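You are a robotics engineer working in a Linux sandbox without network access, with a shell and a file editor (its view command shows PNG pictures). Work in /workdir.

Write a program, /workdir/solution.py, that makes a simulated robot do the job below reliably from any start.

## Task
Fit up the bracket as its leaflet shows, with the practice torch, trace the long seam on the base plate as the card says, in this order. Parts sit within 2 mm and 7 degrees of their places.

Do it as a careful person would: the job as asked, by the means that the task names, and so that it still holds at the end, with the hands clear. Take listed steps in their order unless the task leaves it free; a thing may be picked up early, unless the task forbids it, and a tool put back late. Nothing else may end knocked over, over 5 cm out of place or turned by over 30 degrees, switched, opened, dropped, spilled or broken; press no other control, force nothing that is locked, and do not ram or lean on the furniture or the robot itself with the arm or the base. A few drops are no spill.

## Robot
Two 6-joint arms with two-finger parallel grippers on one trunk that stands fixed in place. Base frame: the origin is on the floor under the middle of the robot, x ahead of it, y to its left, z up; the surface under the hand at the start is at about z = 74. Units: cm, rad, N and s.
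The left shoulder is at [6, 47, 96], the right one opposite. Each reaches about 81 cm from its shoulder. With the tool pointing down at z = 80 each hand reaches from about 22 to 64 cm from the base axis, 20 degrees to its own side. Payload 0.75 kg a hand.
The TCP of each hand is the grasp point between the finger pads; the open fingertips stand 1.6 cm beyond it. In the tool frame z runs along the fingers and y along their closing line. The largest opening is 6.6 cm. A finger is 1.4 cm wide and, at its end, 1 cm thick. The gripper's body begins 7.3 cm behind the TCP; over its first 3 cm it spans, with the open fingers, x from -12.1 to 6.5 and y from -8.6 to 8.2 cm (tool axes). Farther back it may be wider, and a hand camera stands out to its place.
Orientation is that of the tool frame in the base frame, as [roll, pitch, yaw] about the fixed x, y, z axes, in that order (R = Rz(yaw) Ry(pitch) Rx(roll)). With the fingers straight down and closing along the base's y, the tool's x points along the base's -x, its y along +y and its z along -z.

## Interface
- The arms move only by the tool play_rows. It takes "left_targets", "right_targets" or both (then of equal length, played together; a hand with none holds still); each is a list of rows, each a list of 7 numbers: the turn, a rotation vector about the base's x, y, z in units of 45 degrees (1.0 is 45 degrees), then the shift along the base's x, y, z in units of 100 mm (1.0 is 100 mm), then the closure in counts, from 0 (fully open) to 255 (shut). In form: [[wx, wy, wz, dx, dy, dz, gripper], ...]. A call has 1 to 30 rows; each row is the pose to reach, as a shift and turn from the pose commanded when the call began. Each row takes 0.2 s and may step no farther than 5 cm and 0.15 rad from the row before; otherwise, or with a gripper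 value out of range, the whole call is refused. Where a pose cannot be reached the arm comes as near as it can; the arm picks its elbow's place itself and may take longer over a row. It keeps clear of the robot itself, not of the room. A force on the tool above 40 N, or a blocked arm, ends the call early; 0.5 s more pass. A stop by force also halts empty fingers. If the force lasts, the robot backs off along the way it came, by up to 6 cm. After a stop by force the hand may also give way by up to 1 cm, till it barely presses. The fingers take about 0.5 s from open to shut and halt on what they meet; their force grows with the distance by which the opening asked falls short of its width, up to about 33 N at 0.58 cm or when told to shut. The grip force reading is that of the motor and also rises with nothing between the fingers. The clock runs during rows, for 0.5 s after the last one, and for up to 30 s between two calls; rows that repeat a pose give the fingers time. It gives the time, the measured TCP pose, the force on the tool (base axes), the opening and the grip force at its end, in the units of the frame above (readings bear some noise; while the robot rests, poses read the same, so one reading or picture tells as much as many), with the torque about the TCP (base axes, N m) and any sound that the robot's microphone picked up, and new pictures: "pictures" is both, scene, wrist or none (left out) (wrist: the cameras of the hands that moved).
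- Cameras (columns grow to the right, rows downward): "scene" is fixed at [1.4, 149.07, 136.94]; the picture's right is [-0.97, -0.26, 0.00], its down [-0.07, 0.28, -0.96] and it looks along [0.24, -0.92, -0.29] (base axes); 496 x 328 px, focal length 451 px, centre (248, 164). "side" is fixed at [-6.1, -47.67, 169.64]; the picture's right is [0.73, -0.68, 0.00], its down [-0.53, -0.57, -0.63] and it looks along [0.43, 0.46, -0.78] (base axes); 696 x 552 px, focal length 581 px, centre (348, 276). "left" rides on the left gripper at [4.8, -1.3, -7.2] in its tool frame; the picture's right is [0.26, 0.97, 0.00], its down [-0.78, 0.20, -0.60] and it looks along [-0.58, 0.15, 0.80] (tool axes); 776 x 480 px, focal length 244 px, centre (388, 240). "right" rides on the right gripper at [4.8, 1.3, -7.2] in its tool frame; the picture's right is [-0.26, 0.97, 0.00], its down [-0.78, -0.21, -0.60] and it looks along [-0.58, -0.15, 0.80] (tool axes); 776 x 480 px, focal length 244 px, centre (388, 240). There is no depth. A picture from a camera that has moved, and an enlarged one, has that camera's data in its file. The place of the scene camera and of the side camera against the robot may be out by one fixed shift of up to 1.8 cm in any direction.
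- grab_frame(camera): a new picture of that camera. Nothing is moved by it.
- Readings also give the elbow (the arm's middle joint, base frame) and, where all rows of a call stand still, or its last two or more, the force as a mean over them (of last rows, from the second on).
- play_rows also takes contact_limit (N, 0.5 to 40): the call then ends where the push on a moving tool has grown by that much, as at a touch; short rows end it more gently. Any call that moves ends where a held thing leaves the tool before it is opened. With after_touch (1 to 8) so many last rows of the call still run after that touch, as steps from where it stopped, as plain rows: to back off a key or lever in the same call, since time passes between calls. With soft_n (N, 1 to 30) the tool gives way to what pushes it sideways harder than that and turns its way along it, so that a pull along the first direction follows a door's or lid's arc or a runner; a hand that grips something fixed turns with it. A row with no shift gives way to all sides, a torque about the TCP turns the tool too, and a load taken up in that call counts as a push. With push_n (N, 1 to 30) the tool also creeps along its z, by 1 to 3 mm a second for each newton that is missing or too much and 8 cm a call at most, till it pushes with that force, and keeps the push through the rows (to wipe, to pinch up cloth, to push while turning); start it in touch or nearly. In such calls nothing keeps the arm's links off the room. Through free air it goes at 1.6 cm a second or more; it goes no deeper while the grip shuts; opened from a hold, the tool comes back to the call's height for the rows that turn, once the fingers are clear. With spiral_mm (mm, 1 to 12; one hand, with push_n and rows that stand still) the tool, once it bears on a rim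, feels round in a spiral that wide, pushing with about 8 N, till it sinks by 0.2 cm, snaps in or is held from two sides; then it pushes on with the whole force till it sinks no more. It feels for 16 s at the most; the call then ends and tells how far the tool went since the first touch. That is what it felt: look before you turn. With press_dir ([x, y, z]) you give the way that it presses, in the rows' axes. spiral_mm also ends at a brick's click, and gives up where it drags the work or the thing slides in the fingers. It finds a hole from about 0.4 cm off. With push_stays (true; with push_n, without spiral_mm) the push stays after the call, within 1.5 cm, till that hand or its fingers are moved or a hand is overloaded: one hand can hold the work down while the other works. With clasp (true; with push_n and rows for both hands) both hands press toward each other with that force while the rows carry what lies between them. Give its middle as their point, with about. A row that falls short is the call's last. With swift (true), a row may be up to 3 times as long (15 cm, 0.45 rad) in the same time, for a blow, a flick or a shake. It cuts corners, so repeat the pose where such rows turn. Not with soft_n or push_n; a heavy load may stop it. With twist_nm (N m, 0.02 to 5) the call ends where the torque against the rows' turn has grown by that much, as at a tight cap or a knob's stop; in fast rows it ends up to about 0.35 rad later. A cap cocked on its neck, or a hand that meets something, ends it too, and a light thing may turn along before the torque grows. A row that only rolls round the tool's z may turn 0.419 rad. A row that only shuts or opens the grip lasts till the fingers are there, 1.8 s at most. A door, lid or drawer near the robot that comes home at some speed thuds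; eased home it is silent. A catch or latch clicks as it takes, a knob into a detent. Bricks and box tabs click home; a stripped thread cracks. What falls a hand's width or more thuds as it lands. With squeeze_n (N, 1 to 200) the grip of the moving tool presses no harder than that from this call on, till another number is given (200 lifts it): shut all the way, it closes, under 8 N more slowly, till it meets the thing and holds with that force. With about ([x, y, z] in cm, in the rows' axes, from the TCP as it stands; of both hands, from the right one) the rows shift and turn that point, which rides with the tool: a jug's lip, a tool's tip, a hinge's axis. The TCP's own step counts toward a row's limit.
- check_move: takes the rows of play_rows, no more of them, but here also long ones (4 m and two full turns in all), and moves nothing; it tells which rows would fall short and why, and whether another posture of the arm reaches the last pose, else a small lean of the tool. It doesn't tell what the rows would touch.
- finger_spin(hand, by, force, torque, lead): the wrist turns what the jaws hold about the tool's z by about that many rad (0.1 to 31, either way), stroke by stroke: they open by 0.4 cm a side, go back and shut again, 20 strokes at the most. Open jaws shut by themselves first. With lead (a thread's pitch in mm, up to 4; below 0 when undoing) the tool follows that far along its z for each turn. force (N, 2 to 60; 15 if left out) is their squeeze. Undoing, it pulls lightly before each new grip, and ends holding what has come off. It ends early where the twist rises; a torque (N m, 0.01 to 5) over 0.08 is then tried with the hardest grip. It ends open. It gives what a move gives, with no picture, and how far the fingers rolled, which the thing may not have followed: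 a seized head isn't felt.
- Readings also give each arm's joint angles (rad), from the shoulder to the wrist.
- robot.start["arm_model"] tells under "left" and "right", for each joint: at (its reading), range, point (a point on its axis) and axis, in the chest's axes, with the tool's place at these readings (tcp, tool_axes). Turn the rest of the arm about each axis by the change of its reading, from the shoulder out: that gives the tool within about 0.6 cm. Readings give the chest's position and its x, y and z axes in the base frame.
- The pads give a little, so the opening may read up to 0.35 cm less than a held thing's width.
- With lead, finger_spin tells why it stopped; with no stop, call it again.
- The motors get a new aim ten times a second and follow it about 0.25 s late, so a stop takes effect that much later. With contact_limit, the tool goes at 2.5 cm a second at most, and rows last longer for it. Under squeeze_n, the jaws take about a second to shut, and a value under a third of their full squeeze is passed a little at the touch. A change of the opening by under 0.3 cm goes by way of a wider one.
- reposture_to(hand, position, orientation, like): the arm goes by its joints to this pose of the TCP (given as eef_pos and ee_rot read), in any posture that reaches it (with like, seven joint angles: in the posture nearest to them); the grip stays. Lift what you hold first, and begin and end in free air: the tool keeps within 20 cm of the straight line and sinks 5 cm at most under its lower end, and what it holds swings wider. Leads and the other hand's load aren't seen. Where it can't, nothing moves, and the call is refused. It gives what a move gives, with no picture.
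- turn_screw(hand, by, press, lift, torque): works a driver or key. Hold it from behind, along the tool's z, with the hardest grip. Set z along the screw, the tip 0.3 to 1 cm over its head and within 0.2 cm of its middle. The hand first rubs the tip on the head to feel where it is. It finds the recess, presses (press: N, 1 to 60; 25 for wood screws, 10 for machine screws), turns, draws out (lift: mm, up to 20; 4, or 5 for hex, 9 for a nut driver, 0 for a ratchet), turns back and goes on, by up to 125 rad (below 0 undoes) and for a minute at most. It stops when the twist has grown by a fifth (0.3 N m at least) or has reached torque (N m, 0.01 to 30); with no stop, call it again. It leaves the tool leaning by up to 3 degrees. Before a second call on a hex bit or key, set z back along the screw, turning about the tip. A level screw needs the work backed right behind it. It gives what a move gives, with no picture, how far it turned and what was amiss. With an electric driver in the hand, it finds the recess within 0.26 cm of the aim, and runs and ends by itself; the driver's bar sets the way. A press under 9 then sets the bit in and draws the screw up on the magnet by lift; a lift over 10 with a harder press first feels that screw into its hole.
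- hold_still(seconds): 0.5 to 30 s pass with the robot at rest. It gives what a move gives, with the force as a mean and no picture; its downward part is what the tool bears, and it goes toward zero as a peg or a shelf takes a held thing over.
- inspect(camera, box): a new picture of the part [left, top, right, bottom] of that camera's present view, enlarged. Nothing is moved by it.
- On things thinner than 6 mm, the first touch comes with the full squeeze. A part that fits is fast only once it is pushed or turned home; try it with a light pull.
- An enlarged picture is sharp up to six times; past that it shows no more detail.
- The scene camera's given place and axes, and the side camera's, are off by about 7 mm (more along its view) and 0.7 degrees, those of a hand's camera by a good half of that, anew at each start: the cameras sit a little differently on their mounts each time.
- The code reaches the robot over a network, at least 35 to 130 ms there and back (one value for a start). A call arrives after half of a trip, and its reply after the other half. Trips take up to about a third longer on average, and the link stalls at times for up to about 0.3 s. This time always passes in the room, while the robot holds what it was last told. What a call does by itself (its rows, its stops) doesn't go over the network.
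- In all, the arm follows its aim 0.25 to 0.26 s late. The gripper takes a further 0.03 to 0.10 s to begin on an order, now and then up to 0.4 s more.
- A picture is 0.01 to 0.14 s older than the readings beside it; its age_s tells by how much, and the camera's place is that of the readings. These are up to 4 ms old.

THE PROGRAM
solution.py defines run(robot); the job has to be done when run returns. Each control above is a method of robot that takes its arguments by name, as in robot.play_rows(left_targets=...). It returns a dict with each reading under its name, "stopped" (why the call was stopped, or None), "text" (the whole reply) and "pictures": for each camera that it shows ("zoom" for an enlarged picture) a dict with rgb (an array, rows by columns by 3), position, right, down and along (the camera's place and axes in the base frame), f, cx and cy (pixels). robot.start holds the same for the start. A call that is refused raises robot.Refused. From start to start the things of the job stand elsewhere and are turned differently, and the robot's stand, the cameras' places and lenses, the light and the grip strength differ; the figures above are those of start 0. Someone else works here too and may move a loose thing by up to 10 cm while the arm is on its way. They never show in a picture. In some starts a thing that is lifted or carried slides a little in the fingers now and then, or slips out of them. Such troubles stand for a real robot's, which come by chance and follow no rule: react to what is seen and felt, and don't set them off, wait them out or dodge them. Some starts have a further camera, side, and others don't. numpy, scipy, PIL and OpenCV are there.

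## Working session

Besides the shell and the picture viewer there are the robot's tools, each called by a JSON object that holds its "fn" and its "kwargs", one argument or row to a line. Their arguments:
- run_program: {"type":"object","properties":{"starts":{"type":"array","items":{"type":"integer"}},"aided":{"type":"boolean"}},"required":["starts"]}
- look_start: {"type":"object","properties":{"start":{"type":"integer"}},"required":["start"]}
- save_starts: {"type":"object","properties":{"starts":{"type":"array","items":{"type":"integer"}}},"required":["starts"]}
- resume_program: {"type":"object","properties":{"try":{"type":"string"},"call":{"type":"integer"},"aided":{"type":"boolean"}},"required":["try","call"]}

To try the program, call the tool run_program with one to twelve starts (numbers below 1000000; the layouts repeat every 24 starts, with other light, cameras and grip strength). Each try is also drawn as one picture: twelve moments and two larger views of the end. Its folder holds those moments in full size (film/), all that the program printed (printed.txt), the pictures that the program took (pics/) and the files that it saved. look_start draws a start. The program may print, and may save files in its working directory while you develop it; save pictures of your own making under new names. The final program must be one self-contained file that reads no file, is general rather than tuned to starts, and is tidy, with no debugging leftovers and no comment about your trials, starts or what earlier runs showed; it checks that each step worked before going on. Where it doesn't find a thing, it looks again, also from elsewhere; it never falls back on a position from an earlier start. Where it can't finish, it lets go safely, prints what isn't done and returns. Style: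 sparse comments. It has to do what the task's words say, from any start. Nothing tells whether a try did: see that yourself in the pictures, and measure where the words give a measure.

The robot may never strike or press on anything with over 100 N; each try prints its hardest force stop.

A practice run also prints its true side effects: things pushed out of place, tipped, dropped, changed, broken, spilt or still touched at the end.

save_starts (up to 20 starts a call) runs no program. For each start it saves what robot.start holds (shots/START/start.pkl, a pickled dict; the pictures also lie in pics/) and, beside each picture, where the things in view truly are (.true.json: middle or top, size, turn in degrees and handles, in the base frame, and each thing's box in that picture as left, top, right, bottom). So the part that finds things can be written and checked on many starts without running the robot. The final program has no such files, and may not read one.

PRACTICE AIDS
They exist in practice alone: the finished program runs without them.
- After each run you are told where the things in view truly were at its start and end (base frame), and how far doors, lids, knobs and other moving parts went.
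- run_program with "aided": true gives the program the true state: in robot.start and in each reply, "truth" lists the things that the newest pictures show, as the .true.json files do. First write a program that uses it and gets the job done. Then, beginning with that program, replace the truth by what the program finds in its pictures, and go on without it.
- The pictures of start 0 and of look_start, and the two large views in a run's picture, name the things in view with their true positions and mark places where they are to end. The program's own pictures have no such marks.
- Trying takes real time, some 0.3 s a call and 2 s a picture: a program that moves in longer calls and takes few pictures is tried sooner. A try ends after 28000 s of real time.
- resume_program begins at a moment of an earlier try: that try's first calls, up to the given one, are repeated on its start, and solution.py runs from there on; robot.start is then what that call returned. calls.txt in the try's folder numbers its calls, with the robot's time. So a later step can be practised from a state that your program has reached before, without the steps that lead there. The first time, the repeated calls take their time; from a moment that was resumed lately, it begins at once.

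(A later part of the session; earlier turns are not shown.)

```bash
cd /workdir && cat src/g_rig.py src/h_eyes.py src/j_grasps.py
```

```text
# ---------------------------------------------------------------- moving the arms

class Arm:
    """One arm's readings, and the lead that its commands need over its sticking joints."""

    def __init__(self, hand, reply):
        self.hand, self.closure, self.bias, self.sure = hand, 0, np.zeros(6), False
        self.read(reply)
        self.aim = self.q

    def read(self, reply):
        self.pose = pose(reply[self.hand + '_eef_pos'], Rotation.from_euler('xyz', reply[self.hand + '_ee_rot']).as_matrix())
        self.q, self.angles = joints_for(self.hand, self.pose), reply[self.hand + '_joint angles']
        if np.isnan(self.q).any():
            self.q = np.delete(self.angles, 2) * ([-1, 1, 1, -1, 1, -1] if self.hand == 'left' else 1)
        self.width = reply[self.hand + '_width']
        self.force = np.array(reply[self.hand + '_contact_force'])

    def aims_for(self, path, rest, weight):
        """Joint commands, a row each, for a path. At rest they lie amid the friction, where the joints do not creep."""
        path = np.vstack([[self.q] * 3, path] + [path[-1]] * 3 * rest)
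        recent = (path[3:] - path[:-3]) / 3 + path[3:] - path[2:-1]
        aims = [self.aim]
        for aim in path[3:] + joint_lag(self.hand, path[3:], np.tanh(recent / 0.0005), weight) + self.bias:
            shift, turn = gap(*tool_at(self.hand, [aim, aims[-1]]))
            aims.extend(np.linspace(aims[-1], aim, int(max(shift / 4.5, turn / 0.12)) + 2)[1:])
        return np.array(aims[1:])

    def stopped_on(self, aims, why):
        """Work out where a stop left the command."""
        if "row's line" in why:
            row = int(why.split(' row ')[1].split()[0])
            self.aim = np.vstack([self.aim, aims])[row - 1:row + 1].mean(0)
        else:
            self.aim, self.sure = self.q, False


class Rig:
    def __init__(self, robot):
        self.robot, self.belief, self.rng = robot, Belief(), np.random.default_rng(0)
        self.arms = {hand: Arm(hand, robot.start) for hand in HANDS}
        self.things, self.last_seen, self.hints, self.heard = [], {}, {}, []
        self.where = self.belief.where
        for hand, arm in self.arms.items():
            self.belief.unknowns(hand + ' errors', ERROR_SPREADS.size)
            self.belief.put(hand, None, arm.pose, *WOBBLE)
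            self.belief.rewrite(hand, self.error_map(hand, 1, tool_error(hand, arm.q, np.eye(ERROR_SPREADS.size)).T))
            for q in USUAL_POSTURES * ([-1, 1, 1, -1, 1, -1] if hand == 'left' else 1):
                self.belief.measure(self.error_map(hand, 0, tool_error(hand, q, np.eye(ERROR_SPREADS.size)).T)[3:], np.zeros(3), 0.8)
        self.take_readings(robot.start)

    def error_map(self, hand, keep, F):
        J = np.zeros((6, len(self.belief.P)))
        J[:, self.belief.span[hand]], J[:, self.belief.span[hand + ' errors']] = keep * np.eye(6), F
        return J

    def take_readings(self, reply):
        self.heard += [line for line in reply['text'].splitlines() if line.startswith('heard')]
        for hand, arm in self.arms.items():
            before, wobble = arm.q, self.wobble(hand)
            arm.read(reply)
            keep = self.likeness(before, arm.q) if (before != arm.q).any() else np.ones(6)
            F, F_before = (tool_error(hand, q, np.eye(ERROR_SPREADS.size)).T for q in (arm.q, before))
            self.belief.fix(hand, None, arm.pose @ nudge(F @ self.belief.values[hand + ' errors'] + keep * wobble))
            self.belief.rewrite(hand, self.error_map(hand, keep, F - keep[:, None] * F_before))
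            self.belief.loosen(hand, *np.sqrt(1 - keep[2:4] ** 2) * WOBBLE)
            for k in (-1, 1):
                self.belief.fix(f'{hand} finger {k}', hand, pose(EY * k * arm.width / 2))

    @staticmethod
    def likeness(a, b):
        return np.exp(-norm(a - b, axis=-1)[..., None] / 0.8) * np.repeat([0.88, 0.99], 3)

    def wobble(self, hand):
        """What is known of the tool's error here, beyond what its parameters tell."""
        arm = self.arms[hand]
        return twist_of(inv(arm.pose) @ self.where(hand)) - tool_error(hand, arm.q, self.belief.values[hand + ' errors'])

    def error_at(self, hand, q):
        wobble = self.likeness(q, self.arms[hand].q) * self.wobble(hand)
        return nudge(tool_error(hand, q, self.belief.values[hand + ' errors']) + wobble)

    def true_pose(self, hand, q):
        return tool_at(hand, q) @ self.error_at(hand, q)

    def joints(self, hand, T, rounds=2):
        """The readings at which the tool truly is at these poses."""
        shape, T = T.shape[:-2], T.reshape(-1, 4, 4)
        q = joints_for(hand, T @ inv(self.error_at(hand, self.arms[hand].q)))
        for _ in range(rounds):
            ok = leeway(q) > -0.3
            q[ok] = joints_for(hand, T[ok] @ inv(self.error_at(hand, q[ok])))
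        return q.reshape(shape + (6,))

    def held(self, hand):
        return next((name for name in self.things if self.belief.parent[name] == hand), None)

    def forget(self, name):
        """Count a thing as missing, and note where it was last."""
        self.things.remove(name)
        self.last_seen[name] = self.hints[name] = apply(self.where(name), shape_of(name).corners.mean(0)) * [1, 1, 0] + (TABLE + 2) * EZ
        for thing in [name] + [child for child in self.things if self.belief.parent[child] == name]:
            self.belief.attach(thing, None)

    def lose(self, name):
        self.forget(name)
        raise Lost(name)

    def check_hold(self, hand, why=''):
        name = self.held(hand)
        if name and (self.arms[hand].width < 0.12 or 'left the tool' in why):
            self.lose(name)

    def weight(self, hand):
        return WEIGHT[kind_of(self.held(hand))] if self.held(hand) else 0

    def scenery(self, skip=()):
        return [(STAND, np.eye(4))] + [(shape_of(name), self.where(name)) for name in self.things
                                      if name not in skip and self.belief.parent[name] not in HANDS]

    def arm_bulk(self, hand, skip=(), q=None):
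        arm, load = self.arms[hand], self.held(hand)
        T, q = (self.where(hand), arm.q) if q is None else (self.true_pose(hand, q), q)
        bulk = hand_bulk(hand, T, arm.width) + [(LIMB, part) for part in limbs(hand, q)]
        return bulk + ([(shape_of(load), T @ self.where(load, hand))] if load and load not in skip else [])

    def obstacles(self, hand, skip=()):
        return self.scenery(skip) + self.arm_bulk(other(hand), skip)

    def skin(self, hand):
        load, skin = self.held(hand), hand_skin(hand, self.arms[hand].width)
        return np.vstack([skin, apply(self.where(load, hand), SKINS[kind_of(load)])]) if load else skin

    def room(self, hand, q, skin, obstacles, most=2.5, floor=TABLE):
        """The least clearance of hand and forearm in each of the postures (N, 6)."""
        if len(q) > 400:
            return np.concatenate([self.room(hand, part, skin, obstacles, most, floor) for part in np.array_split(q, 2)])
        T, forearm = self.true_pose(hand, q), limbs(hand, q)[1]
        points = np.concatenate([apply(T, skin), apply(forearm, FOREARM_SKIN)], 1)
        own = apply(inv(forearm) @ T, skin[norm(skin[:, :2], axis=1) > 6])
        own = norm(own - np.clip(own[..., 2:], 0, 26) * EZ, axis=-1) - 3
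        doubt = np.r_[ramp(-skin[:, 2], 2, 8) * 0.4, np.zeros(len(FOREARM_SKIN))]
        return np.minimum((distances(points, obstacles, most + 0.4, floor) - doubt).min(1), own.min(1, initial=most) * 3)

    def play(self, hand, path, rest=True, push=0, learn=False, **options):
        """Follow joint readings, one a row, bearing down with the push (N). Gives the last reply."""
        arm = self.arms[hand]
        if not arm.sure:
            self.restate(hand)
        aims = arm.aims_for(path, rest, self.weight(hand) - push)
        for part in np.array_split(aims, len(aims) // 25 + 1):
            start, poses = tool_at(hand, arm.aim), tool_at(hand, part)
            rows = np.c_[rotvec(poses[:, :3, :3] @ start[:3, :3].T) / (np.pi / 4), (poses[:, :3, 3] - start[:3, 3]) / 10,
                         np.full(len(poses), arm.closure)]
            reply = self.robot.play_rows(**{hand + '_targets': rows.tolist()}, **options)
            self.take_readings(reply)
            if reply['stopped']:
                arm.stopped_on(part, reply['stopped'])
                self.check_hold(hand, reply['stopped'])
                return reply
            arm.aim = part[-1]
        if rest or learn:
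            arm.bias = np.clip(arm.bias + 0.4 * (path[-1] - arm.q), -0.012, 0.012)
        return reply

    def restate(self, hand):
        """Rows count from the commanded pose, which no reading gives: command it outright, where the robot lets it."""
        arm = self.arms[hand]
        aim = arm.q + joint_lag(hand, arm.q, 0, self.weight(hand))
        T = tool_at(hand, aim)
        try:
            self.take_readings(self.robot.reposture_to(
                hand=hand, position=T[:3, 3].tolist(), like=list(arm.angles),
                orientation=Rotation.from_matrix(T[:3, :3]).as_euler('xyz').tolist()))
        except self.robot.Refused:
            return
        arm.aim, arm.bias, arm.sure = aim, np.zeros(6), True

    def line(self, hand, start, goal, step=1.0):
        shift, turn = gap(start, goal)
        return self.joints(hand, between(start, goal, int(max(shift, turn * 25) / step) + 1))

    def slide(self, hand, goal, step=1.0, **options):
        """Move the tool in a straight line."""
        path = self.line(hand, self.where(hand), goal, step)
        if leeway(path).min() < -0.1:
            raise Trouble(f'the {hand} hand cannot reach there')
        return self.play(hand, sparing(hand, self.arms[hand].q, path, self.weight(hand)), **options)

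    def settle(self, hand, goal, point=(0, 0, 0), tolerance=0.05, upright=0.4, tries=6):
        """Creep till that point of the tool is where the goal puts it, its height counting by `upright`."""
        arm, point, weights = self.arms[hand], np.asarray(point, float), np.array([2, 2, 2, 1, 1, upright])
        for attempt in range(tries + 1):
            T = self.where(hand)
            miss = np.r_[rotvec(goal[:3, :3] @ T[:3, :3].T), apply(goal, point) - apply(T, point)]
            if attempt == tries or (norm((miss * weights)[3:]) < tolerance and norm(miss[:3]) < 0.015 + tolerance / 20):
                return norm((miss * weights)[3:])
            J = jacobian(hand, arm.q, point)
            for used in ([3, 4, 5], [0, 3, 4, 5], [0, 2, 3, 4, 5], range(6)):
                step = np.zeros(6)
                step[used] = np.linalg.lstsq(J[:, used] * weights[:, None], miss * weights, rcond=1e-3)[0]
                left = (miss - J @ step) * weights
                if norm(left[3:]) < 0.6 * tolerance and norm(left[:3]) < 0.02:
                    break
            path = np.linspace(arm.q, arm.q + step, int(norm(miss[3:]) / 0.6 + norm(miss[:3]) / 0.04) + 2)[1:]
            self.play(hand, sparing(hand, arm.q, path, self.weight(hand)))

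    def grip(self, hand, opening, **options):
        """Open or shut the fingers, a little at a time."""
        arm = self.arms[hand]
        start = min(arm.width + 0.4 * (opening > arm.width), MOST_OPEN)
        widths = np.linspace(start, min(opening, MOST_OPEN), int(abs(opening - start) / 0.8) + 3)[1:]
        rows = [[0, 0, 0, 0, 0, 0, round(255 * (1 - width / MOST_OPEN))] for width in np.r_[widths, widths[-1]]]
        arm.closure = rows[-1][-1]
        reply = self.robot.play_rows(**{hand + '_targets': rows}, **options)
        self.take_readings(reply)
        return self.arms[hand].width

    def steps(self, hand, a, b):
        shift, turn = gap(*tool_at(hand, [a, b]))
        return np.linspace(a, b, int(max(shift / 2.2, turn / 0.085, abs(a - b).max() / 0.085)) + 2)[1:]

    def route(self, hand, goal, berth=3.0):
        """A path of joint readings to the goal that keeps clear of everything and slows near things, or None."""
        start, skin, obstacles = self.arms[hand].q, self.skin(hand), self.obstacles(hand)
        ends = self.true_pose(hand, np.array([start, goal]))
        end_room = self.room(hand, np.array([start, goal]), skin, obstacles, berth)

        def clear(path):
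            away = norm(self.true_pose(hand, path)[:, None, :3, 3] - ends[:, :3, 3], axis=-1)
            need = np.minimum(berth, (end_room - 0.25 + 0.08 * berth * away).min(1))
            return self.room(hand, path, skin, obstacles, berth) >= need - 1e-3

        ups = [shifted(T, way * d) for T in ends for way in (EZ, -T[:3, 2], unit(SHOULDER[hand] + 25 * EZ - T[:3, 3]))
               for d in (4, 9, 16)]
        blends = start + (goal - start) * self.rng.uniform(0, 1, (90, 6))
        blends += self.rng.normal(size=blends.shape) * [0.3, 0.3, 0.3, 0.3, 0.3, 0.3] - [0, 0.2, 0, 0, 0, 0]
        if shoulder_load(hand, start, self.weight(hand)) > MOST_LIFT:
            folds = self.rng.uniform([-0.1, 0, -0.8, -0.8, -0.4, -0.3], [0.1, 0, 0.1, 0.8, 1.8, 0.3], (150, 6))
            folds = start + folds * self.rng.uniform(0.1, 1, (150, 1)) ** 0.5
            blends = np.vstack([blends, folds, folds[:40] - [0, 0.3, -0.2, 0, 0, 0]])
        nodes = np.vstack([self.joints(hand, np.array(ups)), blends])
        nodes = nodes[leeway(nodes) > 0]
        nodes = np.vstack([start, goal, nodes[clear(nodes)]])
        lengths = norm((nodes[:, None] - nodes) * [2.5, 2.5, 2, 1, 1, 0.5], axis=-1) + 0.15
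        loads = [shoulder_load(hand, nodes[:, None] * (1 - s) + nodes * s, self.weight(hand)) for s in (0, 0.5, 1)]
        lengths += 12 * (np.max(loads, 0) - MOST_LIFT).clip(0) * ramp(nodes[:, None, 1] - nodes[:, 1], 0, 0.03)
        checked = set()
        for _ in range(400):
            before = dijkstra(lengths.T, indices=1, return_predecessors=True)[1]
            if before[0] < 0:
                break
            order = [0]
            while order[-1] != 1:
                order.append(before[order[-1]])
            for a, b in zip(order, order[1:]):
                if (a, b) not in checked and not clear(self.steps(hand, nodes[a], nodes[b])).all():
                    lengths[a, b] = lengths[b, a] = 0
                    break
                checked.add((a, b))
            else:
                path = np.vstack([start] + [self.steps(hand, nodes[a], nodes[b]) for a, b in zip(order, order[1:])])
                room = self.room(hand, path, skin, obstacles, 5)
                rows = np.r_[0, np.cumsum(5 / np.minimum(room[1:], room[:-1]).clip(1.5, 5))]
                at = np.linspace(0, rows[-1], int(rows[-1]) + 2)[1:]
                return np.stack([np.interp(at, rows, angles) for angles in path.T], 1)
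        return self.route(hand, goal, 1.4) if berth > 1.4 else None

    def travel(self, hand, goal):
        path = self.route(hand, goal)
        if path is None:
            raise Trouble(f'no free way for the {hand} arm')
        stopped = self.play(hand, path)['stopped']
        if stopped:
            raise Trouble(f'the {hand} arm was stopped: {stopped}')


# ---------------------------------------------------------------- looking

class Eyes(Rig):
    def __init__(self, robot):
        super().__init__(robot)
        pictures = robot.start['pictures']
        self.lenses = {camera: Picture(camera, pictures[camera]) for camera in HANDS + ('side', 'scene') if camera in pictures}
        for camera, lens in self.lenses.items():
            if camera in HANDS:
                self.belief.put(camera + ' camera', camera, inv(self.arms[camera].pose) @ lens.given, 0.005, 0.35)
            else:
                self.belief.put(camera + ' camera', None, lens.given, 0.009, 0.9)

    def box_round(self, camera, point, span, eye=None):
        """The part of a camera's view that shows about that many cm round a point, or None."""
        lens = self.lenses[camera]
        local = apply(inv(self.where(camera + ' camera') if eye is None else eye), point)
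        if not lens.shows(local, 8):
            return None
        half = lens.size / 2 * np.clip(span * lens.f / local[2] / lens.size[1], 1 / 6, 1)
        middle = np.clip(lens.pixels(local), half, lens.size - half)
        return [int(v) for v in np.r_[middle - half, middle + half]]

    def picture(self, camera, box=None):
        if box is None or box[2] - box[0] > 0.9 * self.lenses[camera].size[0]:
            return Picture(camera, self.robot.grab_frame(camera=camera)['pictures'][camera])
        return Picture(camera, self.robot.inspect(camera=camera, box=box)['pictures']['zoom'])

    def screens(self, camera, step=None):
        """All that may hide something from a camera: name, and shape, pose and margin."""
        def seen(name):
            return self.belief.relative(name, camera + ' camera', step)[0]
        found = [(name, (shape_of(name), seen(name), -0.015)) for name in self.things]
        for hand, arm in self.arms.items():
            margin = 0.12 if hand == camera else 0.25
            found += [(f'{hand} finger {k}', (FINGERS[k][1], seen(f'{hand} finger {k}'), margin)) for k in (-1, 1)]
            if hand != camera:
                found += [(hand, (PALM[hand], seen(hand), 0.2))]
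                found += [(hand, (LIMB, seen(None) @ T, 0)) for T in limbs(hand, arm.q)]
        return found

    def observe(self, picture, names, least=0.5):
        """Fit the named things to a picture, leaving out those that it does not bear out. Gives their shares."""
        shapes = {name: FINGERS[int(name.split()[-1])][0] if 'finger' in name else shape_of(name) for name in names}
        found = {}
        while shapes:
            shares, update = fit(self.belief, picture, shapes, lambda step: self.screens(picture.camera, step), self.rng)
            found.update({name: share for name, (share, _) in shares.items()})
            if not shares:
                break
            worst = min(shares, key=shares.get)
            if found[worst] >= least:
                self.belief.accept(*update)
                break
            del shapes[worst]
        return found

    def hunt(self, frame, starts, pictures, names, bar, enough=0.8):
        """Fit the pictures from each of these starts for a frame. Keeps and gives the best fit, if it passes the bar."""
        before = self.belief.saved()
        best = bar, None, before
        for start in starts:
            self.belief.local[frame] = start
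            found = [self.observe(picture, names).get(names[0], 0) for picture in pictures]
            if sum(found) > best[0]:
                best = sum(found), found, self.belief.saved()
            self.belief.restore(before)
            if best[0] > enough * len(pictures):
                break
        self.belief.restore(best[2])
        return best[1]

    def close_ups(self, cameras, points, border):
        span = np.ptp(points, axis=0).max() + 2 * border
        boxes = {camera: self.box_round(camera, points.mean(0), span) for camera in cameras if camera in self.lenses}
        return [self.picture(camera, box) for camera, box in boxes.items() if box]

    def take_in(self, picture):
        """Fit all that is known to a picture. Where a hand's camera has lost its bearings, hunt for them."""
        hand, found = picture.camera, self.observe(picture, self.things)
        outside = {name: share for name, share in found.items() if self.belief.parent[name] != hand and kind_of(name) != 'pin'}
        if hand in HANDS and max(outside.values(), default=1) < 0.55:
            span = self.belief.span[hand]
            twists = self.rng.multivariate_normal(np.zeros(6), 2 * self.belief.P[span, span], 8, check_valid='ignore')
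            for name in sorted(outside, key=outside.get)[:-3:-1]:
                if self.hunt(hand, self.where(hand) @ nudge(twists), [picture], [name], 0.7):
                    return self.observe(picture, self.things)
        return found

    def look(self, camera):
        return self.take_in(self.picture(camera))

    def calibrate(self, hand):
        """Find how the hand's camera sits, by the fingers' edges."""
        for picture in [self.picture(hand)] + self.close_ups([hand], apply(self.where(hand), [-EZ]), 3):
            self.observe(picture, [f'{hand} finger {k}' for k in (-1, 1)])


# ---------------------------------------------------------------- ways to hold and to lay down each thing

PAD_END, PAD_HALF_WIDTH, BACK_OFF = 1.6, 0.7, 4.0
Grasp = namedtuple('Grasp', 'pose width opening cost')
CENTRE_OF_MASS = {'base': (0, 0, 0), 'web': (0, 0, 2.9), 'gusset': (0.3, 0, 1.9), 'end': (0.2, 0, 2.9),
                  'pin': (0, 0, 1.0), 'torch': (0, 2, 0)}
DEEP, SHALLOW = (2.0, 2.9), (0.8, 1.1, 1.45, 2.0)


def box_outline(a0, a1, b0, b1):
    return [(a0, b0), (a1, b0), (a1, b1), (a0, b1)]


def lying(kind, R):
    """The thing so turned, on the plane z = 0, with its centre of mass over the origin."""
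    T = pose(R=R)
    return shifted(T, -np.r_[apply(T, CENTRE_OF_MASS[kind])[:2], apply(T, SHAPES[kind].corners)[:, 2].min()])


ON_EDGE = [rot(EX * np.pi / 2), rot(-EX * np.pi / 2)]
RESTS = {kind: np.array([lying(kind, R) for R in turns]) for kind, turns in {
    'base': [np.eye(3), rot(EX * np.pi)], 'web': ON_EDGE, 'gusset': ON_EDGE, 'end': ON_EDGE,
    'pin': [np.eye(3), rot(EY * np.pi / 2), rot(EX * np.pi)],
    'torch': [rot(EX * rad(13.3)), rot(EY * np.pi / 2), rot(-EY * np.pi / 2)]}.items()}
# Where the pads can bear: closing axis, middle along it, width, outline in the other two axes, offsets, depths, cost.
PATCHES = {
    'base': [(1, 0, 5.8, box_outline(-11, 11, -0.3, 0.3), (-1.5, -0.9, 0, 0.9, 1.5), SHALLOW, 0),
             (2, 0, 0.6, box_outline(-11, 11, -2.9, 2.9), (0,), (3.2,), 1)],
    'web': [(1, 0, 0.5, WEB, (-3, -1.5, 0, 1.5, 3), DEEP, 0),
            (2, 3, 6, box_outline(-1.8, 1.8, -0.25, 0.25), (-0.6, 0, 0.6), SHALLOW[:2], 1)],
    'gusset': [(1, 0, 0.5, GUSSET, (-1.5, -0.75, 0, 0.75, 1.5), (1.5, 2.2), 0),
               (0, 0, 3.7, box_outline(-0.25, 0.25, 0, 1.4), (-1.2, -0.8, -0.4, 0, 0.4, 0.8, 1.2), SHALLOW[:2], 1),
               (2, 2.575, 5.15, box_outline(0.83, 1.85, -0.25, 0.25), (-1.4, -1, -0.5, 0.5, 1, 1.4), SHALLOW[:1], 1)],
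    'end': [(1, 0, 0.5, END_PLATE, (-1.8, -0.9, 0, 0.9, 1.8), DEEP, 0),
            (0, 0, 5.2, box_outline(-0.25, 0.25, 0, 3.4), (-1, -0.5, 0, 0.5, 1), SHALLOW[:2], 1)],
    'pin': [(1, 0, 1.8, box_outline(-0.15, 0.15, 0, 2.3), (-0.35, 0, 0.35), (0.8, 1.1, 1.5, 1.9), 0),
            (1, 0, 0.8, box_outline(-0.15, 0.15, -2, 0), (-2.5, 0, 2.5), (0.9, 1.5), 1),
            (2, 0.2, 4.4, box_outline(-0.28, 0.28, -0.28, 0.28), (0,), (1.3,), 1)],
    'torch': [(0, 0, 3, box_outline(-5.4, 5.4, -1, 1), (-2.5, 0, 2.5), (1.9, 2.7), 0),
              (2, 0, 3.5, box_outline(-0.8, 0.8, -5.4, 5.4), (-2.5, 0, 2.5), (1.9, 2.7), 0)],
}


def patch_grasps(kind, axis, middle, width, outline, offsets, depths, extra):
    """The grasps on a patch: at the given depths, and as deep as the fingers get where the thing lies on the table."""
    plane, closing = np.delete(np.eye(3), axis, 0), np.eye(3)[axis]
    centre = plane @ CENTRE_OF_MASS[kind]
    low, high, heft = np.min(outline, 0), np.max(outline, 0), 0.12 + WEIGHT[kind] / 7
    points = grid(*(np.arange(a + 0.05, b, 0.1) for a, b in zip(low, high)))
    sides = ConvexHull(outline).equations
    points = points[(points @ sides[:, :2].T + sides[:, 2]).max(1) < 0] - centre
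    rests = RESTS[kind][abs(RESTS[kind][:, 2, axis]) < 0.01]
    for angle, offset, flip in itertools.product(rad(np.arange(0, 360, 15)), offsets, (-1, 1)):
        along, across = np.array([np.cos(angle), np.sin(angle)]), np.array([-np.sin(angle), np.cos(angle)])
        strip = points[abs(points @ across - offset) < PAD_HALF_WIDTH]
        if not len(strip):
            continue
        first = (strip @ along).min()
        start = pose((centre + offset * across + (first - PAD_END) * along) @ plane + middle * closing,
                     tool_axes(along @ plane, closing * flip))
        flush = [(apply(T, FINGER_BULK[1].corners)[:, 2].min() - 0.18) / -T[2, 2] for T in rests @ start if T[2, 2] < -0.4]
        for depth, gain in [(depth, 0) for depth in depths] + [(depth, 0.2) for depth in flush if depth < depths[0]]:
            tip = first + depth + gain
            borne = strip[strip @ along < tip]
            if len(borne) > 12:
                sure = ((borne @ along < tip - 0.2) & (abs(borne @ across - offset) < PAD_HALF_WIDTH - 0.15)).mean()
                lever, moment = norm(borne - borne.mean(0), axis=1).mean(), norm(borne.mean(0)) * heft
                cost = extra + (0.3 + 0.35 * moment) / lever + 1.5 * (1 - sure) + (0.5 + heft) * ramp(depth, 2.2, 0.3)
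                if cost < 5.2 + 7 * gain:
                    yield start @ pose(depth * EZ), width, min(width + 1.6, MOST_OPEN), cost


@functools.cache
def grasps_of(kind):
    found = [grasp for patch in PATCHES[kind] for grasp in patch_grasps(kind, *patch)]
    thing = [(SHAPES[kind], np.eye(4))]
    found = [grasp for grasp in found if all(
        distances(apply(grasp[0], hand_skin(hand, grasp[1] + 0.5)), thing, 1, -99).min() > 0.2 for hand in HANDS)]
    return Grasp(*map(np.array, zip(*found)))


def backed(T, distance=BACK_OFF):
    return T @ pose(-distance * EZ)


def like_poses(kind):
    """The turns that leave a thing looking the same."""
    return spun(EZ, rad(np.arange(0, 360, {'pin': 20, 'web': 180}.get(kind, 360))))


def fingertips(yaws, opening):
    """Ways to stand the fingers' ends on the origin."""
    turns = [rot(EZ * yaw) @ rot(EY * tilt) @ rot(EX * np.pi) for yaw, tilt in rad(grid(yaws, (-62, -50, -35, -20, 0, 20, 35, 50, 62)))]
    tools = np.array([pose(R=R) @ pose([PAD_HALF_WIDTH * np.sign(R[2, 0].round(2)), 0, -PAD_END]) for R in turns])
    return Grasp(tools, *np.full((2, len(tools)), opening), 2 + 2 * tools[:, 2, 2])


HALF_TURNS = np.concatenate([spun(EZ, [0, np.pi]), spun(EZ, [0, np.pi]) @ spun(EX, np.pi)])
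LOOKALIKES = {'base': HALF_TURNS, 'web': pose(3 * EZ) @ HALF_TURNS[::2] @ pose(-3 * EZ)}
WORK_SPACE = Shape().solid(grid((-14, 14), (-7, 6), (0, 12)), None)
```

```bash
cd /workdir && cat src/k_plan.py
```

```text
# ---------------------------------------------------------------- planning

HANDOVER, LAY_DOWN, LIFT, LEAST_ROOM = 2.0, 5.0, 3.0, 0.1
Step = namedtuple('Step', 'action hand grasp run')


def with_lift(places, drag=np.zeros(3)):
    return np.stack([places, shifted(places, drag + LIFT * EZ)], -3)


def strain(hand, q, kind, lifts=True):
    """The cost of postures near the joints' limits, or near what the shoulder can lift."""
    cost, ok = np.full(len(q), np.inf), leeway(q) > 0.04
    excess = (shoulder_load(hand, q[ok], WEIGHT[kind]) - MOST_LIFT + 0.6).clip(0)
    cost[ok] = 2 * ramp(leeway(q[ok]), 0.45, 0.04) ** 2 + (2.5 * excess ** 2 if lifts else 0.6 * excess)
    return cost


def squeeze(room):
    return np.where(room > LEAST_ROOM, 1.5 * ramp(room, 0.65, LEAST_ROOM) ** 2, np.inf)


class Planner(Eyes):
    def fits(self, hand, name, grasps, runs, opens=True, lifts=False):
        """The cost of each grasp on each run of places (runs, stations, 4, 4); infinite where it does not fit."""
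        run, grasp = np.indices((len(runs), len(grasps.pose))).reshape(2, -1)
        stations = [(0, BACK_OFF)] * opens + [(k, 0) for k in range(runs.shape[1])]
        postures, cost = np.zeros((len(run), 0, 6)), np.zeros(len(run))
        for k, back in stations:
            tools = runs[run, k] @ backed(grasps.pose[grasp], back)
            q = np.full((len(run), 6), np.nan)
            high = apply(tools, PALM[hand].corners[:16])[..., 2].min(1) > TABLE + 0.5
            q[high] = self.joints(hand, tools[high], 1)
            postures = np.concatenate([postures, q[:, None]], 1)
            cost = np.maximum(cost, strain(hand, q, kind_of(name), lifts and k > 0))
            keep = np.isfinite(cost) & (abs(q - postures[:, -2:][:, 0]).max(1) < 1.2)
            run, grasp, postures, cost = run[keep], grasp[keep], postures[keep], cost[keep]
        obstacles, room = self.scenery([name]), np.ones(len(run))
        for (k, back), q in zip(stations, np.swapaxes(postures, 0, 1)):
            openings = (grasps.opening if opens and k == 0 else grasps.width)[grasp]
            for opening in np.unique(openings):
                some = (openings == opening) & (room > LEAST_ROOM)
                room[some] = np.minimum(room[some], self.room(hand, q[some], hand_skin(hand, opening), obstacles, 1))
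        costs = np.full((len(runs), len(grasps.pose)), np.inf)
        costs[run, grasp] = cost + squeeze(room)
        return costs

    def fits_at(self, hand, name, grasps, places, drag=np.zeros(3)):
        """The same for picking up or laying down at each place; also gives the runs of the best of its like poses."""
        runs = with_lift(places[:, None] @ like_poses(kind_of(name)), drag)
        costs = self.fits(hand, name, grasps, runs.reshape(-1, 2, 4, 4), lifts=True).reshape(runs.shape[:2] + (-1,))
        return costs.min(1), runs[np.arange(len(places))[:, None], costs.argmin(1)]

    def meeting_places(self, name, grasps):
        """Poses in the air for a handover, and each hand's cost for each grasp there."""
        rng = np.random.default_rng(0)
        turns = Rotation.random(500, rng).as_matrix()
        places = pose(rng.uniform([30, -10, 86], [42, 10, 93], (500, 3)), turns) @ pose(-np.array(CENTRE_OF_MASS[kind_of(name)]))
        costs = np.full((2, len(places), len(grasps.pose)), np.inf, 'f4')
        for h, hand in enumerate(HANDS):
            along = turns @ grasps.pose[:, :3, 2].T
            place, grasp = np.nonzero((along[:, 2] < 0.1) & (along[:, 1] * np.sign(SHOULDER[hand][1]) < 0.2))
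            tools = places[place] @ grasps.pose[grasp]
            low = apply(tools, PALM[hand].corners)[..., 2].min(1) < TABLE + 10
            costs[h, place, grasp] = strain(hand, joints_for(hand, backed(tools, BACK_OFF / 2)), kind_of(name)) + 3 * low
        return places, costs

    def inland(self, points):
        """How far points (..., N, 3) stay inside the part of the table that things may be put on."""
        left_end = self.where('board' if 'board' in self.things else 'jig')[1, 3] + 12
        return np.minimum(points[..., :2] - [26, -56], [66, left_end] - points[..., :2]).min((-1, -2))

    def free_places(self, name, count=3):
        """Ways to lay a thing on clear parts of the table, away from the jig."""
        kind, obstacles = kind_of(name), self.scenery([name])
        spots = grid(np.arange(32, 56, 2.5), np.arange(-45, 30, 2.5), [TABLE])
        turns = spun(EZ, rad(np.arange(0, 360, 30)))
        places = []
        for rest in RESTS[kind]:
            options = pose(spots)[:, None] @ (turns if kind != 'pin' or abs(rest[2, 2]) < 0.9 else turns[:1]) @ rest
            points = apply(options, SKINS[kind][::len(SKINS[kind]) // 40 + 1])
            room = np.minimum(distances(points, obstacles, 7, 0).min(-1), self.inland(points))
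            room = np.minimum(room, distances(points, [(WORK_SPACE, self.where('jig'))], 7, 0).min(-1))
            merit = np.where(room > 1, room, -99) - 0.12 * norm(spots[:, :2] - [38, -8], axis=1)[:, None]
            for _ in range(count):
                best = merit.argmax(0)
                places += [options[spot, k] for k, spot in enumerate(best) if merit[spot, k] > -50]
                merit[norm(spots[:, None] - spots[best], axis=-1) < 15] = -99
        return np.array(places).reshape(-1, 4, 4)

    def liftings(self, name):
        """Ways to take a thing up: the pose that the shutting fingers give it, how much wider they open, and a drag.
        The web tips in its slots, a lying pin swivels, and a heavy plate may be drawn nearer."""
        parent, T, still = self.belief.parent[name], self.where(name), np.zeros(3)
        if parent in HANDS:
            return []
        if name == 'web' and parent == 'board':
            now = np.arcsin(T[2, 1])
            return [(T @ spun(EX, lean - now), abs(lean - now) * 11, still) for lean in [now, *rad([-12, 12, -22, 22])]]
        if kind_of(name) == 'pin':
            T, cap = pose(T[:3, 3], tool_axes(T[:3, 2], np.cross(EZ, T[:3, 2]) + 1e-6)), pose(apply(T, 1.1 * EZ))
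            swivels = rad([0, -13, 13, -26, 26] if abs(T[2, 2]) < 0.5 else [0])
            return [(cap @ spun(EZ, swivel) @ inv(cap) @ T, abs(swivel) * 1.5, still) for swivel in swivels]
        drags = np.vstack([ring([0, 0, 0], EZ, length, 12) for length in (4, 8)]) if name in ('base', 'web') and not parent else []
        points, obstacles = apply(T, SKINS[kind_of(name)]), self.scenery([name])
        return [(T, 0, drag) for drag in [still] + [drag for drag in drags if (points + drag)[:, 0].mean() > 28
                                                    and distances(points + drag, obstacles, 1, 0).min() > 0.5]]

    def plan(self, name, runs, opens=True):
        """The first step on the cheapest way to hold a thing so that it can go along one of the runs, and the cost."""
        kind, holder = kind_of(name), self.belief.parent[name]
        grasps = grasps_of(kind)
        if holder in HANDS:
            now = self.where(holder, name), self.arms[holder].width, min(self.arms[holder].width + 1.6, MOST_OPEN), 0
            grasps = Grasp(*(np.concatenate([values, [value]]) for values, value in zip(grasps, now)))
        ends = np.array([self.fits(hand, name, grasps, runs, opens) for hand in HANDS])
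        finish, cost, first = ends.min(1), np.full((2, len(grasps.pose)), np.inf), {}

        def step(action, h, j, place):
            return Step(action, HANDS[h], Grasp(*(values[j] for values in grasps)), place)

        if holder in HANDS:
            cost[HANDS.index(holder), -1] = 0
            grasps.cost[-1] = np.inf
        for (h, hand), (place, wider, drag) in itertools.product(enumerate(HANDS), self.liftings(name)):
            wide = grasps._replace(opening=grasps.opening + wider)
            costs, lifts = self.fits_at(hand, name, wide, place[None], drag)
            extra = 5 * norm(place[:3, 2] - self.where(name)[:3, 2]) + norm(drag) ** 0.5 / 2
            offer = np.where(wide.opening <= MOST_OPEN, costs[0] + grasps.cost + extra, np.inf)
            for j in np.flatnonzero(offer < cost[h]):
                cost[h, j], first[h, j] = offer[j], Step('pick', hand, Grasp(*(values[j] for values in wide)), lifts[0, j])
        least = (finish + grasps.cost).min()
        guess = grasps.cost + np.minimum(finish, HANDOVER + least)
        waiting = {HANDOVER: np.ones(cost.shape, bool), LAY_DOWN: np.ones(cost.shape, bool)}
        meeting = resting = None
        for _ in range(500):
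            total = (cost + finish).min()
            bounds = {price: np.where(open_, cost + price + least, np.inf) for price, open_ in waiting.items()}
            price = min(bounds, key=lambda key: bounds[key].min())
            h, i = np.unravel_index(bounds[price].argmin(), cost.shape)
            if not bounds[price][h, i] < total - 1.0:
                break
            waiting[price][h, i] = False
            if price == HANDOVER:
                places, costs = meeting = meeting or self.meeting_places(name, grasps)
                both = costs[h, :, i, None] + costs[1 - h]
                offer, best = np.full(cost.shape, np.inf), np.tile(both.argmin(0), (2, 1))
                offer[1 - h] = cost[h, i] + price + both.min(0)
                for j in np.array_split(np.flatnonzero(offer[1 - h] + guess[1 - h] < total), 4):
                    offer[1 - h, j] += crowding(HANDS[h], grasps, i, j)
                places = places[best][:, :, None]
            else:
                if resting is None:
                    spots = self.free_places(name, 2)
                    resting = [self.fits_at(hand, name, grasps, spots) for hand in HANDS]
                both = resting[h][0][:, i, None] + np.array([costs for costs, _ in resting])
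                offer, places = cost[h, i] + price + both.min(1), resting[h][1][both.argmin(1), i]
            for k, j in zip(*np.nonzero((offer + guess < total) & (offer + grasps.cost < cost))):
                cost[k, j] = offer[k, j] + grasps.cost[j]
                first[k, j] = first.get((h, i)) or step('pass' if price == HANDOVER else 'lay', k, j, places[k, j])
        h, j = np.unravel_index((cost + finish).argmin(), cost.shape)
        return first.get((h, j)) or step('finish', h, j, runs[ends[h, :, j].argmin()]), (cost + finish).min()

    def shoves(self, name):
        """Ways to push a thing by one of its sides: the fingertips' poses against it, and strokes for them."""
        kind, T = kind_of(name), self.where(name)
        corners, middle = apply(T, SHAPES[kind].corners), apply(T, CENTRE_OF_MASS[kind])
        hull, tips = ConvexHull(corners[:, :2]), fingertips((0, 180), 1.2 * (kind != 'pin'))
        for ends, side in zip(hull.simplices, hull.equations):
            if norm(np.subtract(*corners[ends, :2])) > 1.4:
                foot = np.r_[middle[:2] - side[:2] * (side @ np.r_[middle[:2], 1]), corners[:, 2].min() + 0.2]
                foot, backs = pose(foot, rot(EZ * np.arctan2(-side[1], -side[0]))), np.arange(0, 4, 0.2)
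                skin = apply(foot @ shifted(tips.pose, -backs[:, None, None] * EX), hand_skin('left', tips.width[0]))
                clear = distances(skin, [(SHAPES[kind], T)], 1, 0).min(-1) > 0.5
                tools = shifted(tips.pose, -backs[clear.argmax(0), None] * EX)
                strokes = self.rng.uniform([0, 0, -0.05, 1, -0.3, 0], [0, 0, 0.05, 1, 0.3, 0], (40, 6)) * np.linspace(2, 12, 40)[:, None]
                yield foot, tips._replace(pose=tools, cost=np.where(clear.any(0), tips.cost, np.inf)), strokes

    def plan_shove(self, name):
        """A hand, its poses and opening for pushing a thing to where it is easier to grasp, and where that is."""
        T, grasps, obstacles, best = self.where(name), grasps_of(kind_of(name)), self.scenery([name]), (np.inf,)
        for foot, tips, strokes in self.shoves(name):
            runs = foot @ nudge(strokes[:, None] * np.linspace(0, 1, 25)[:, None])
            points = apply(runs[:, ::3] @ inv(foot) @ T, SKINS[kind_of(name)]) + 0.3 * EZ
            room, inland = distances(points, obstacles, 3, 0).min(-1), self.inland(points)
            far = norm(points[:, -1].mean(1)[:, None] - list(SHOULDER.values()), axis=-1).min(1)
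            merit = room[:, -1] - 0.3 * (far - 60).clip(0) + 0.5 * inland[:, -1].clip(max=0)
            good = np.flatnonzero((room.min(1) > min(room[0, 0], 0.2) - 0.1) & (inland[:, -1] > min(inland[0, 0], 0) - 3))
            good = good[np.argsort(-merit[good])[:16]]
            if not len(good):
                continue
            places = runs[good, -1] @ inv(foot) @ T
            picking = np.min([(self.fits_at(hand, name, grasps, places)[0] + grasps.cost).min(1, initial=16) for hand in HANDS], 0)
            for hand in HANDS:
                costs = self.fits(hand, name, tips, runs[good, ::12]) + tips.cost + (picking - merit[good])[:, None]
                k, j = np.unravel_index(costs.argmin(), costs.shape)
                if costs[k, j] < best[0]:
                    best = costs[k, j], hand, runs[good[k]] @ tips.pose[j], tips.width[j], shifted(places[k], -0.5 * foot[:3, 0])
                    note('shove', name, hand, strokes[good[k]], picking[k], costs[k, j])
        if np.isinf(best[0]):
            raise Trouble(f'no way to take up the {name}')
        return best[1:]


def crowding(hand, grasps, i, others):
    """The cost of the other hand taking these grasps while this hand has grasp i."""
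    bulk, room = hand_bulk(hand, grasps.pose[i], grasps.opening[i]), np.ones(len(others))
    for stride, back in ((7, 0), (1, 0), (2, 1.5)):
        for opening in np.unique(grasps.opening[others]):
            some = (grasps.opening[others] == opening) & (room > LEAST_ROOM)
            skin = hand_skin(other(hand), opening)[::stride]
            gaps = distances(apply(backed(grasps.pose[others[some]], back), skin), bulk, 1.5, -99)
            room[some] = np.minimum(room[some], (gaps - 0.7 * ramp(-skin[:, 2], 0, 7)).min(1))
    return squeeze(room - 0.1)
```

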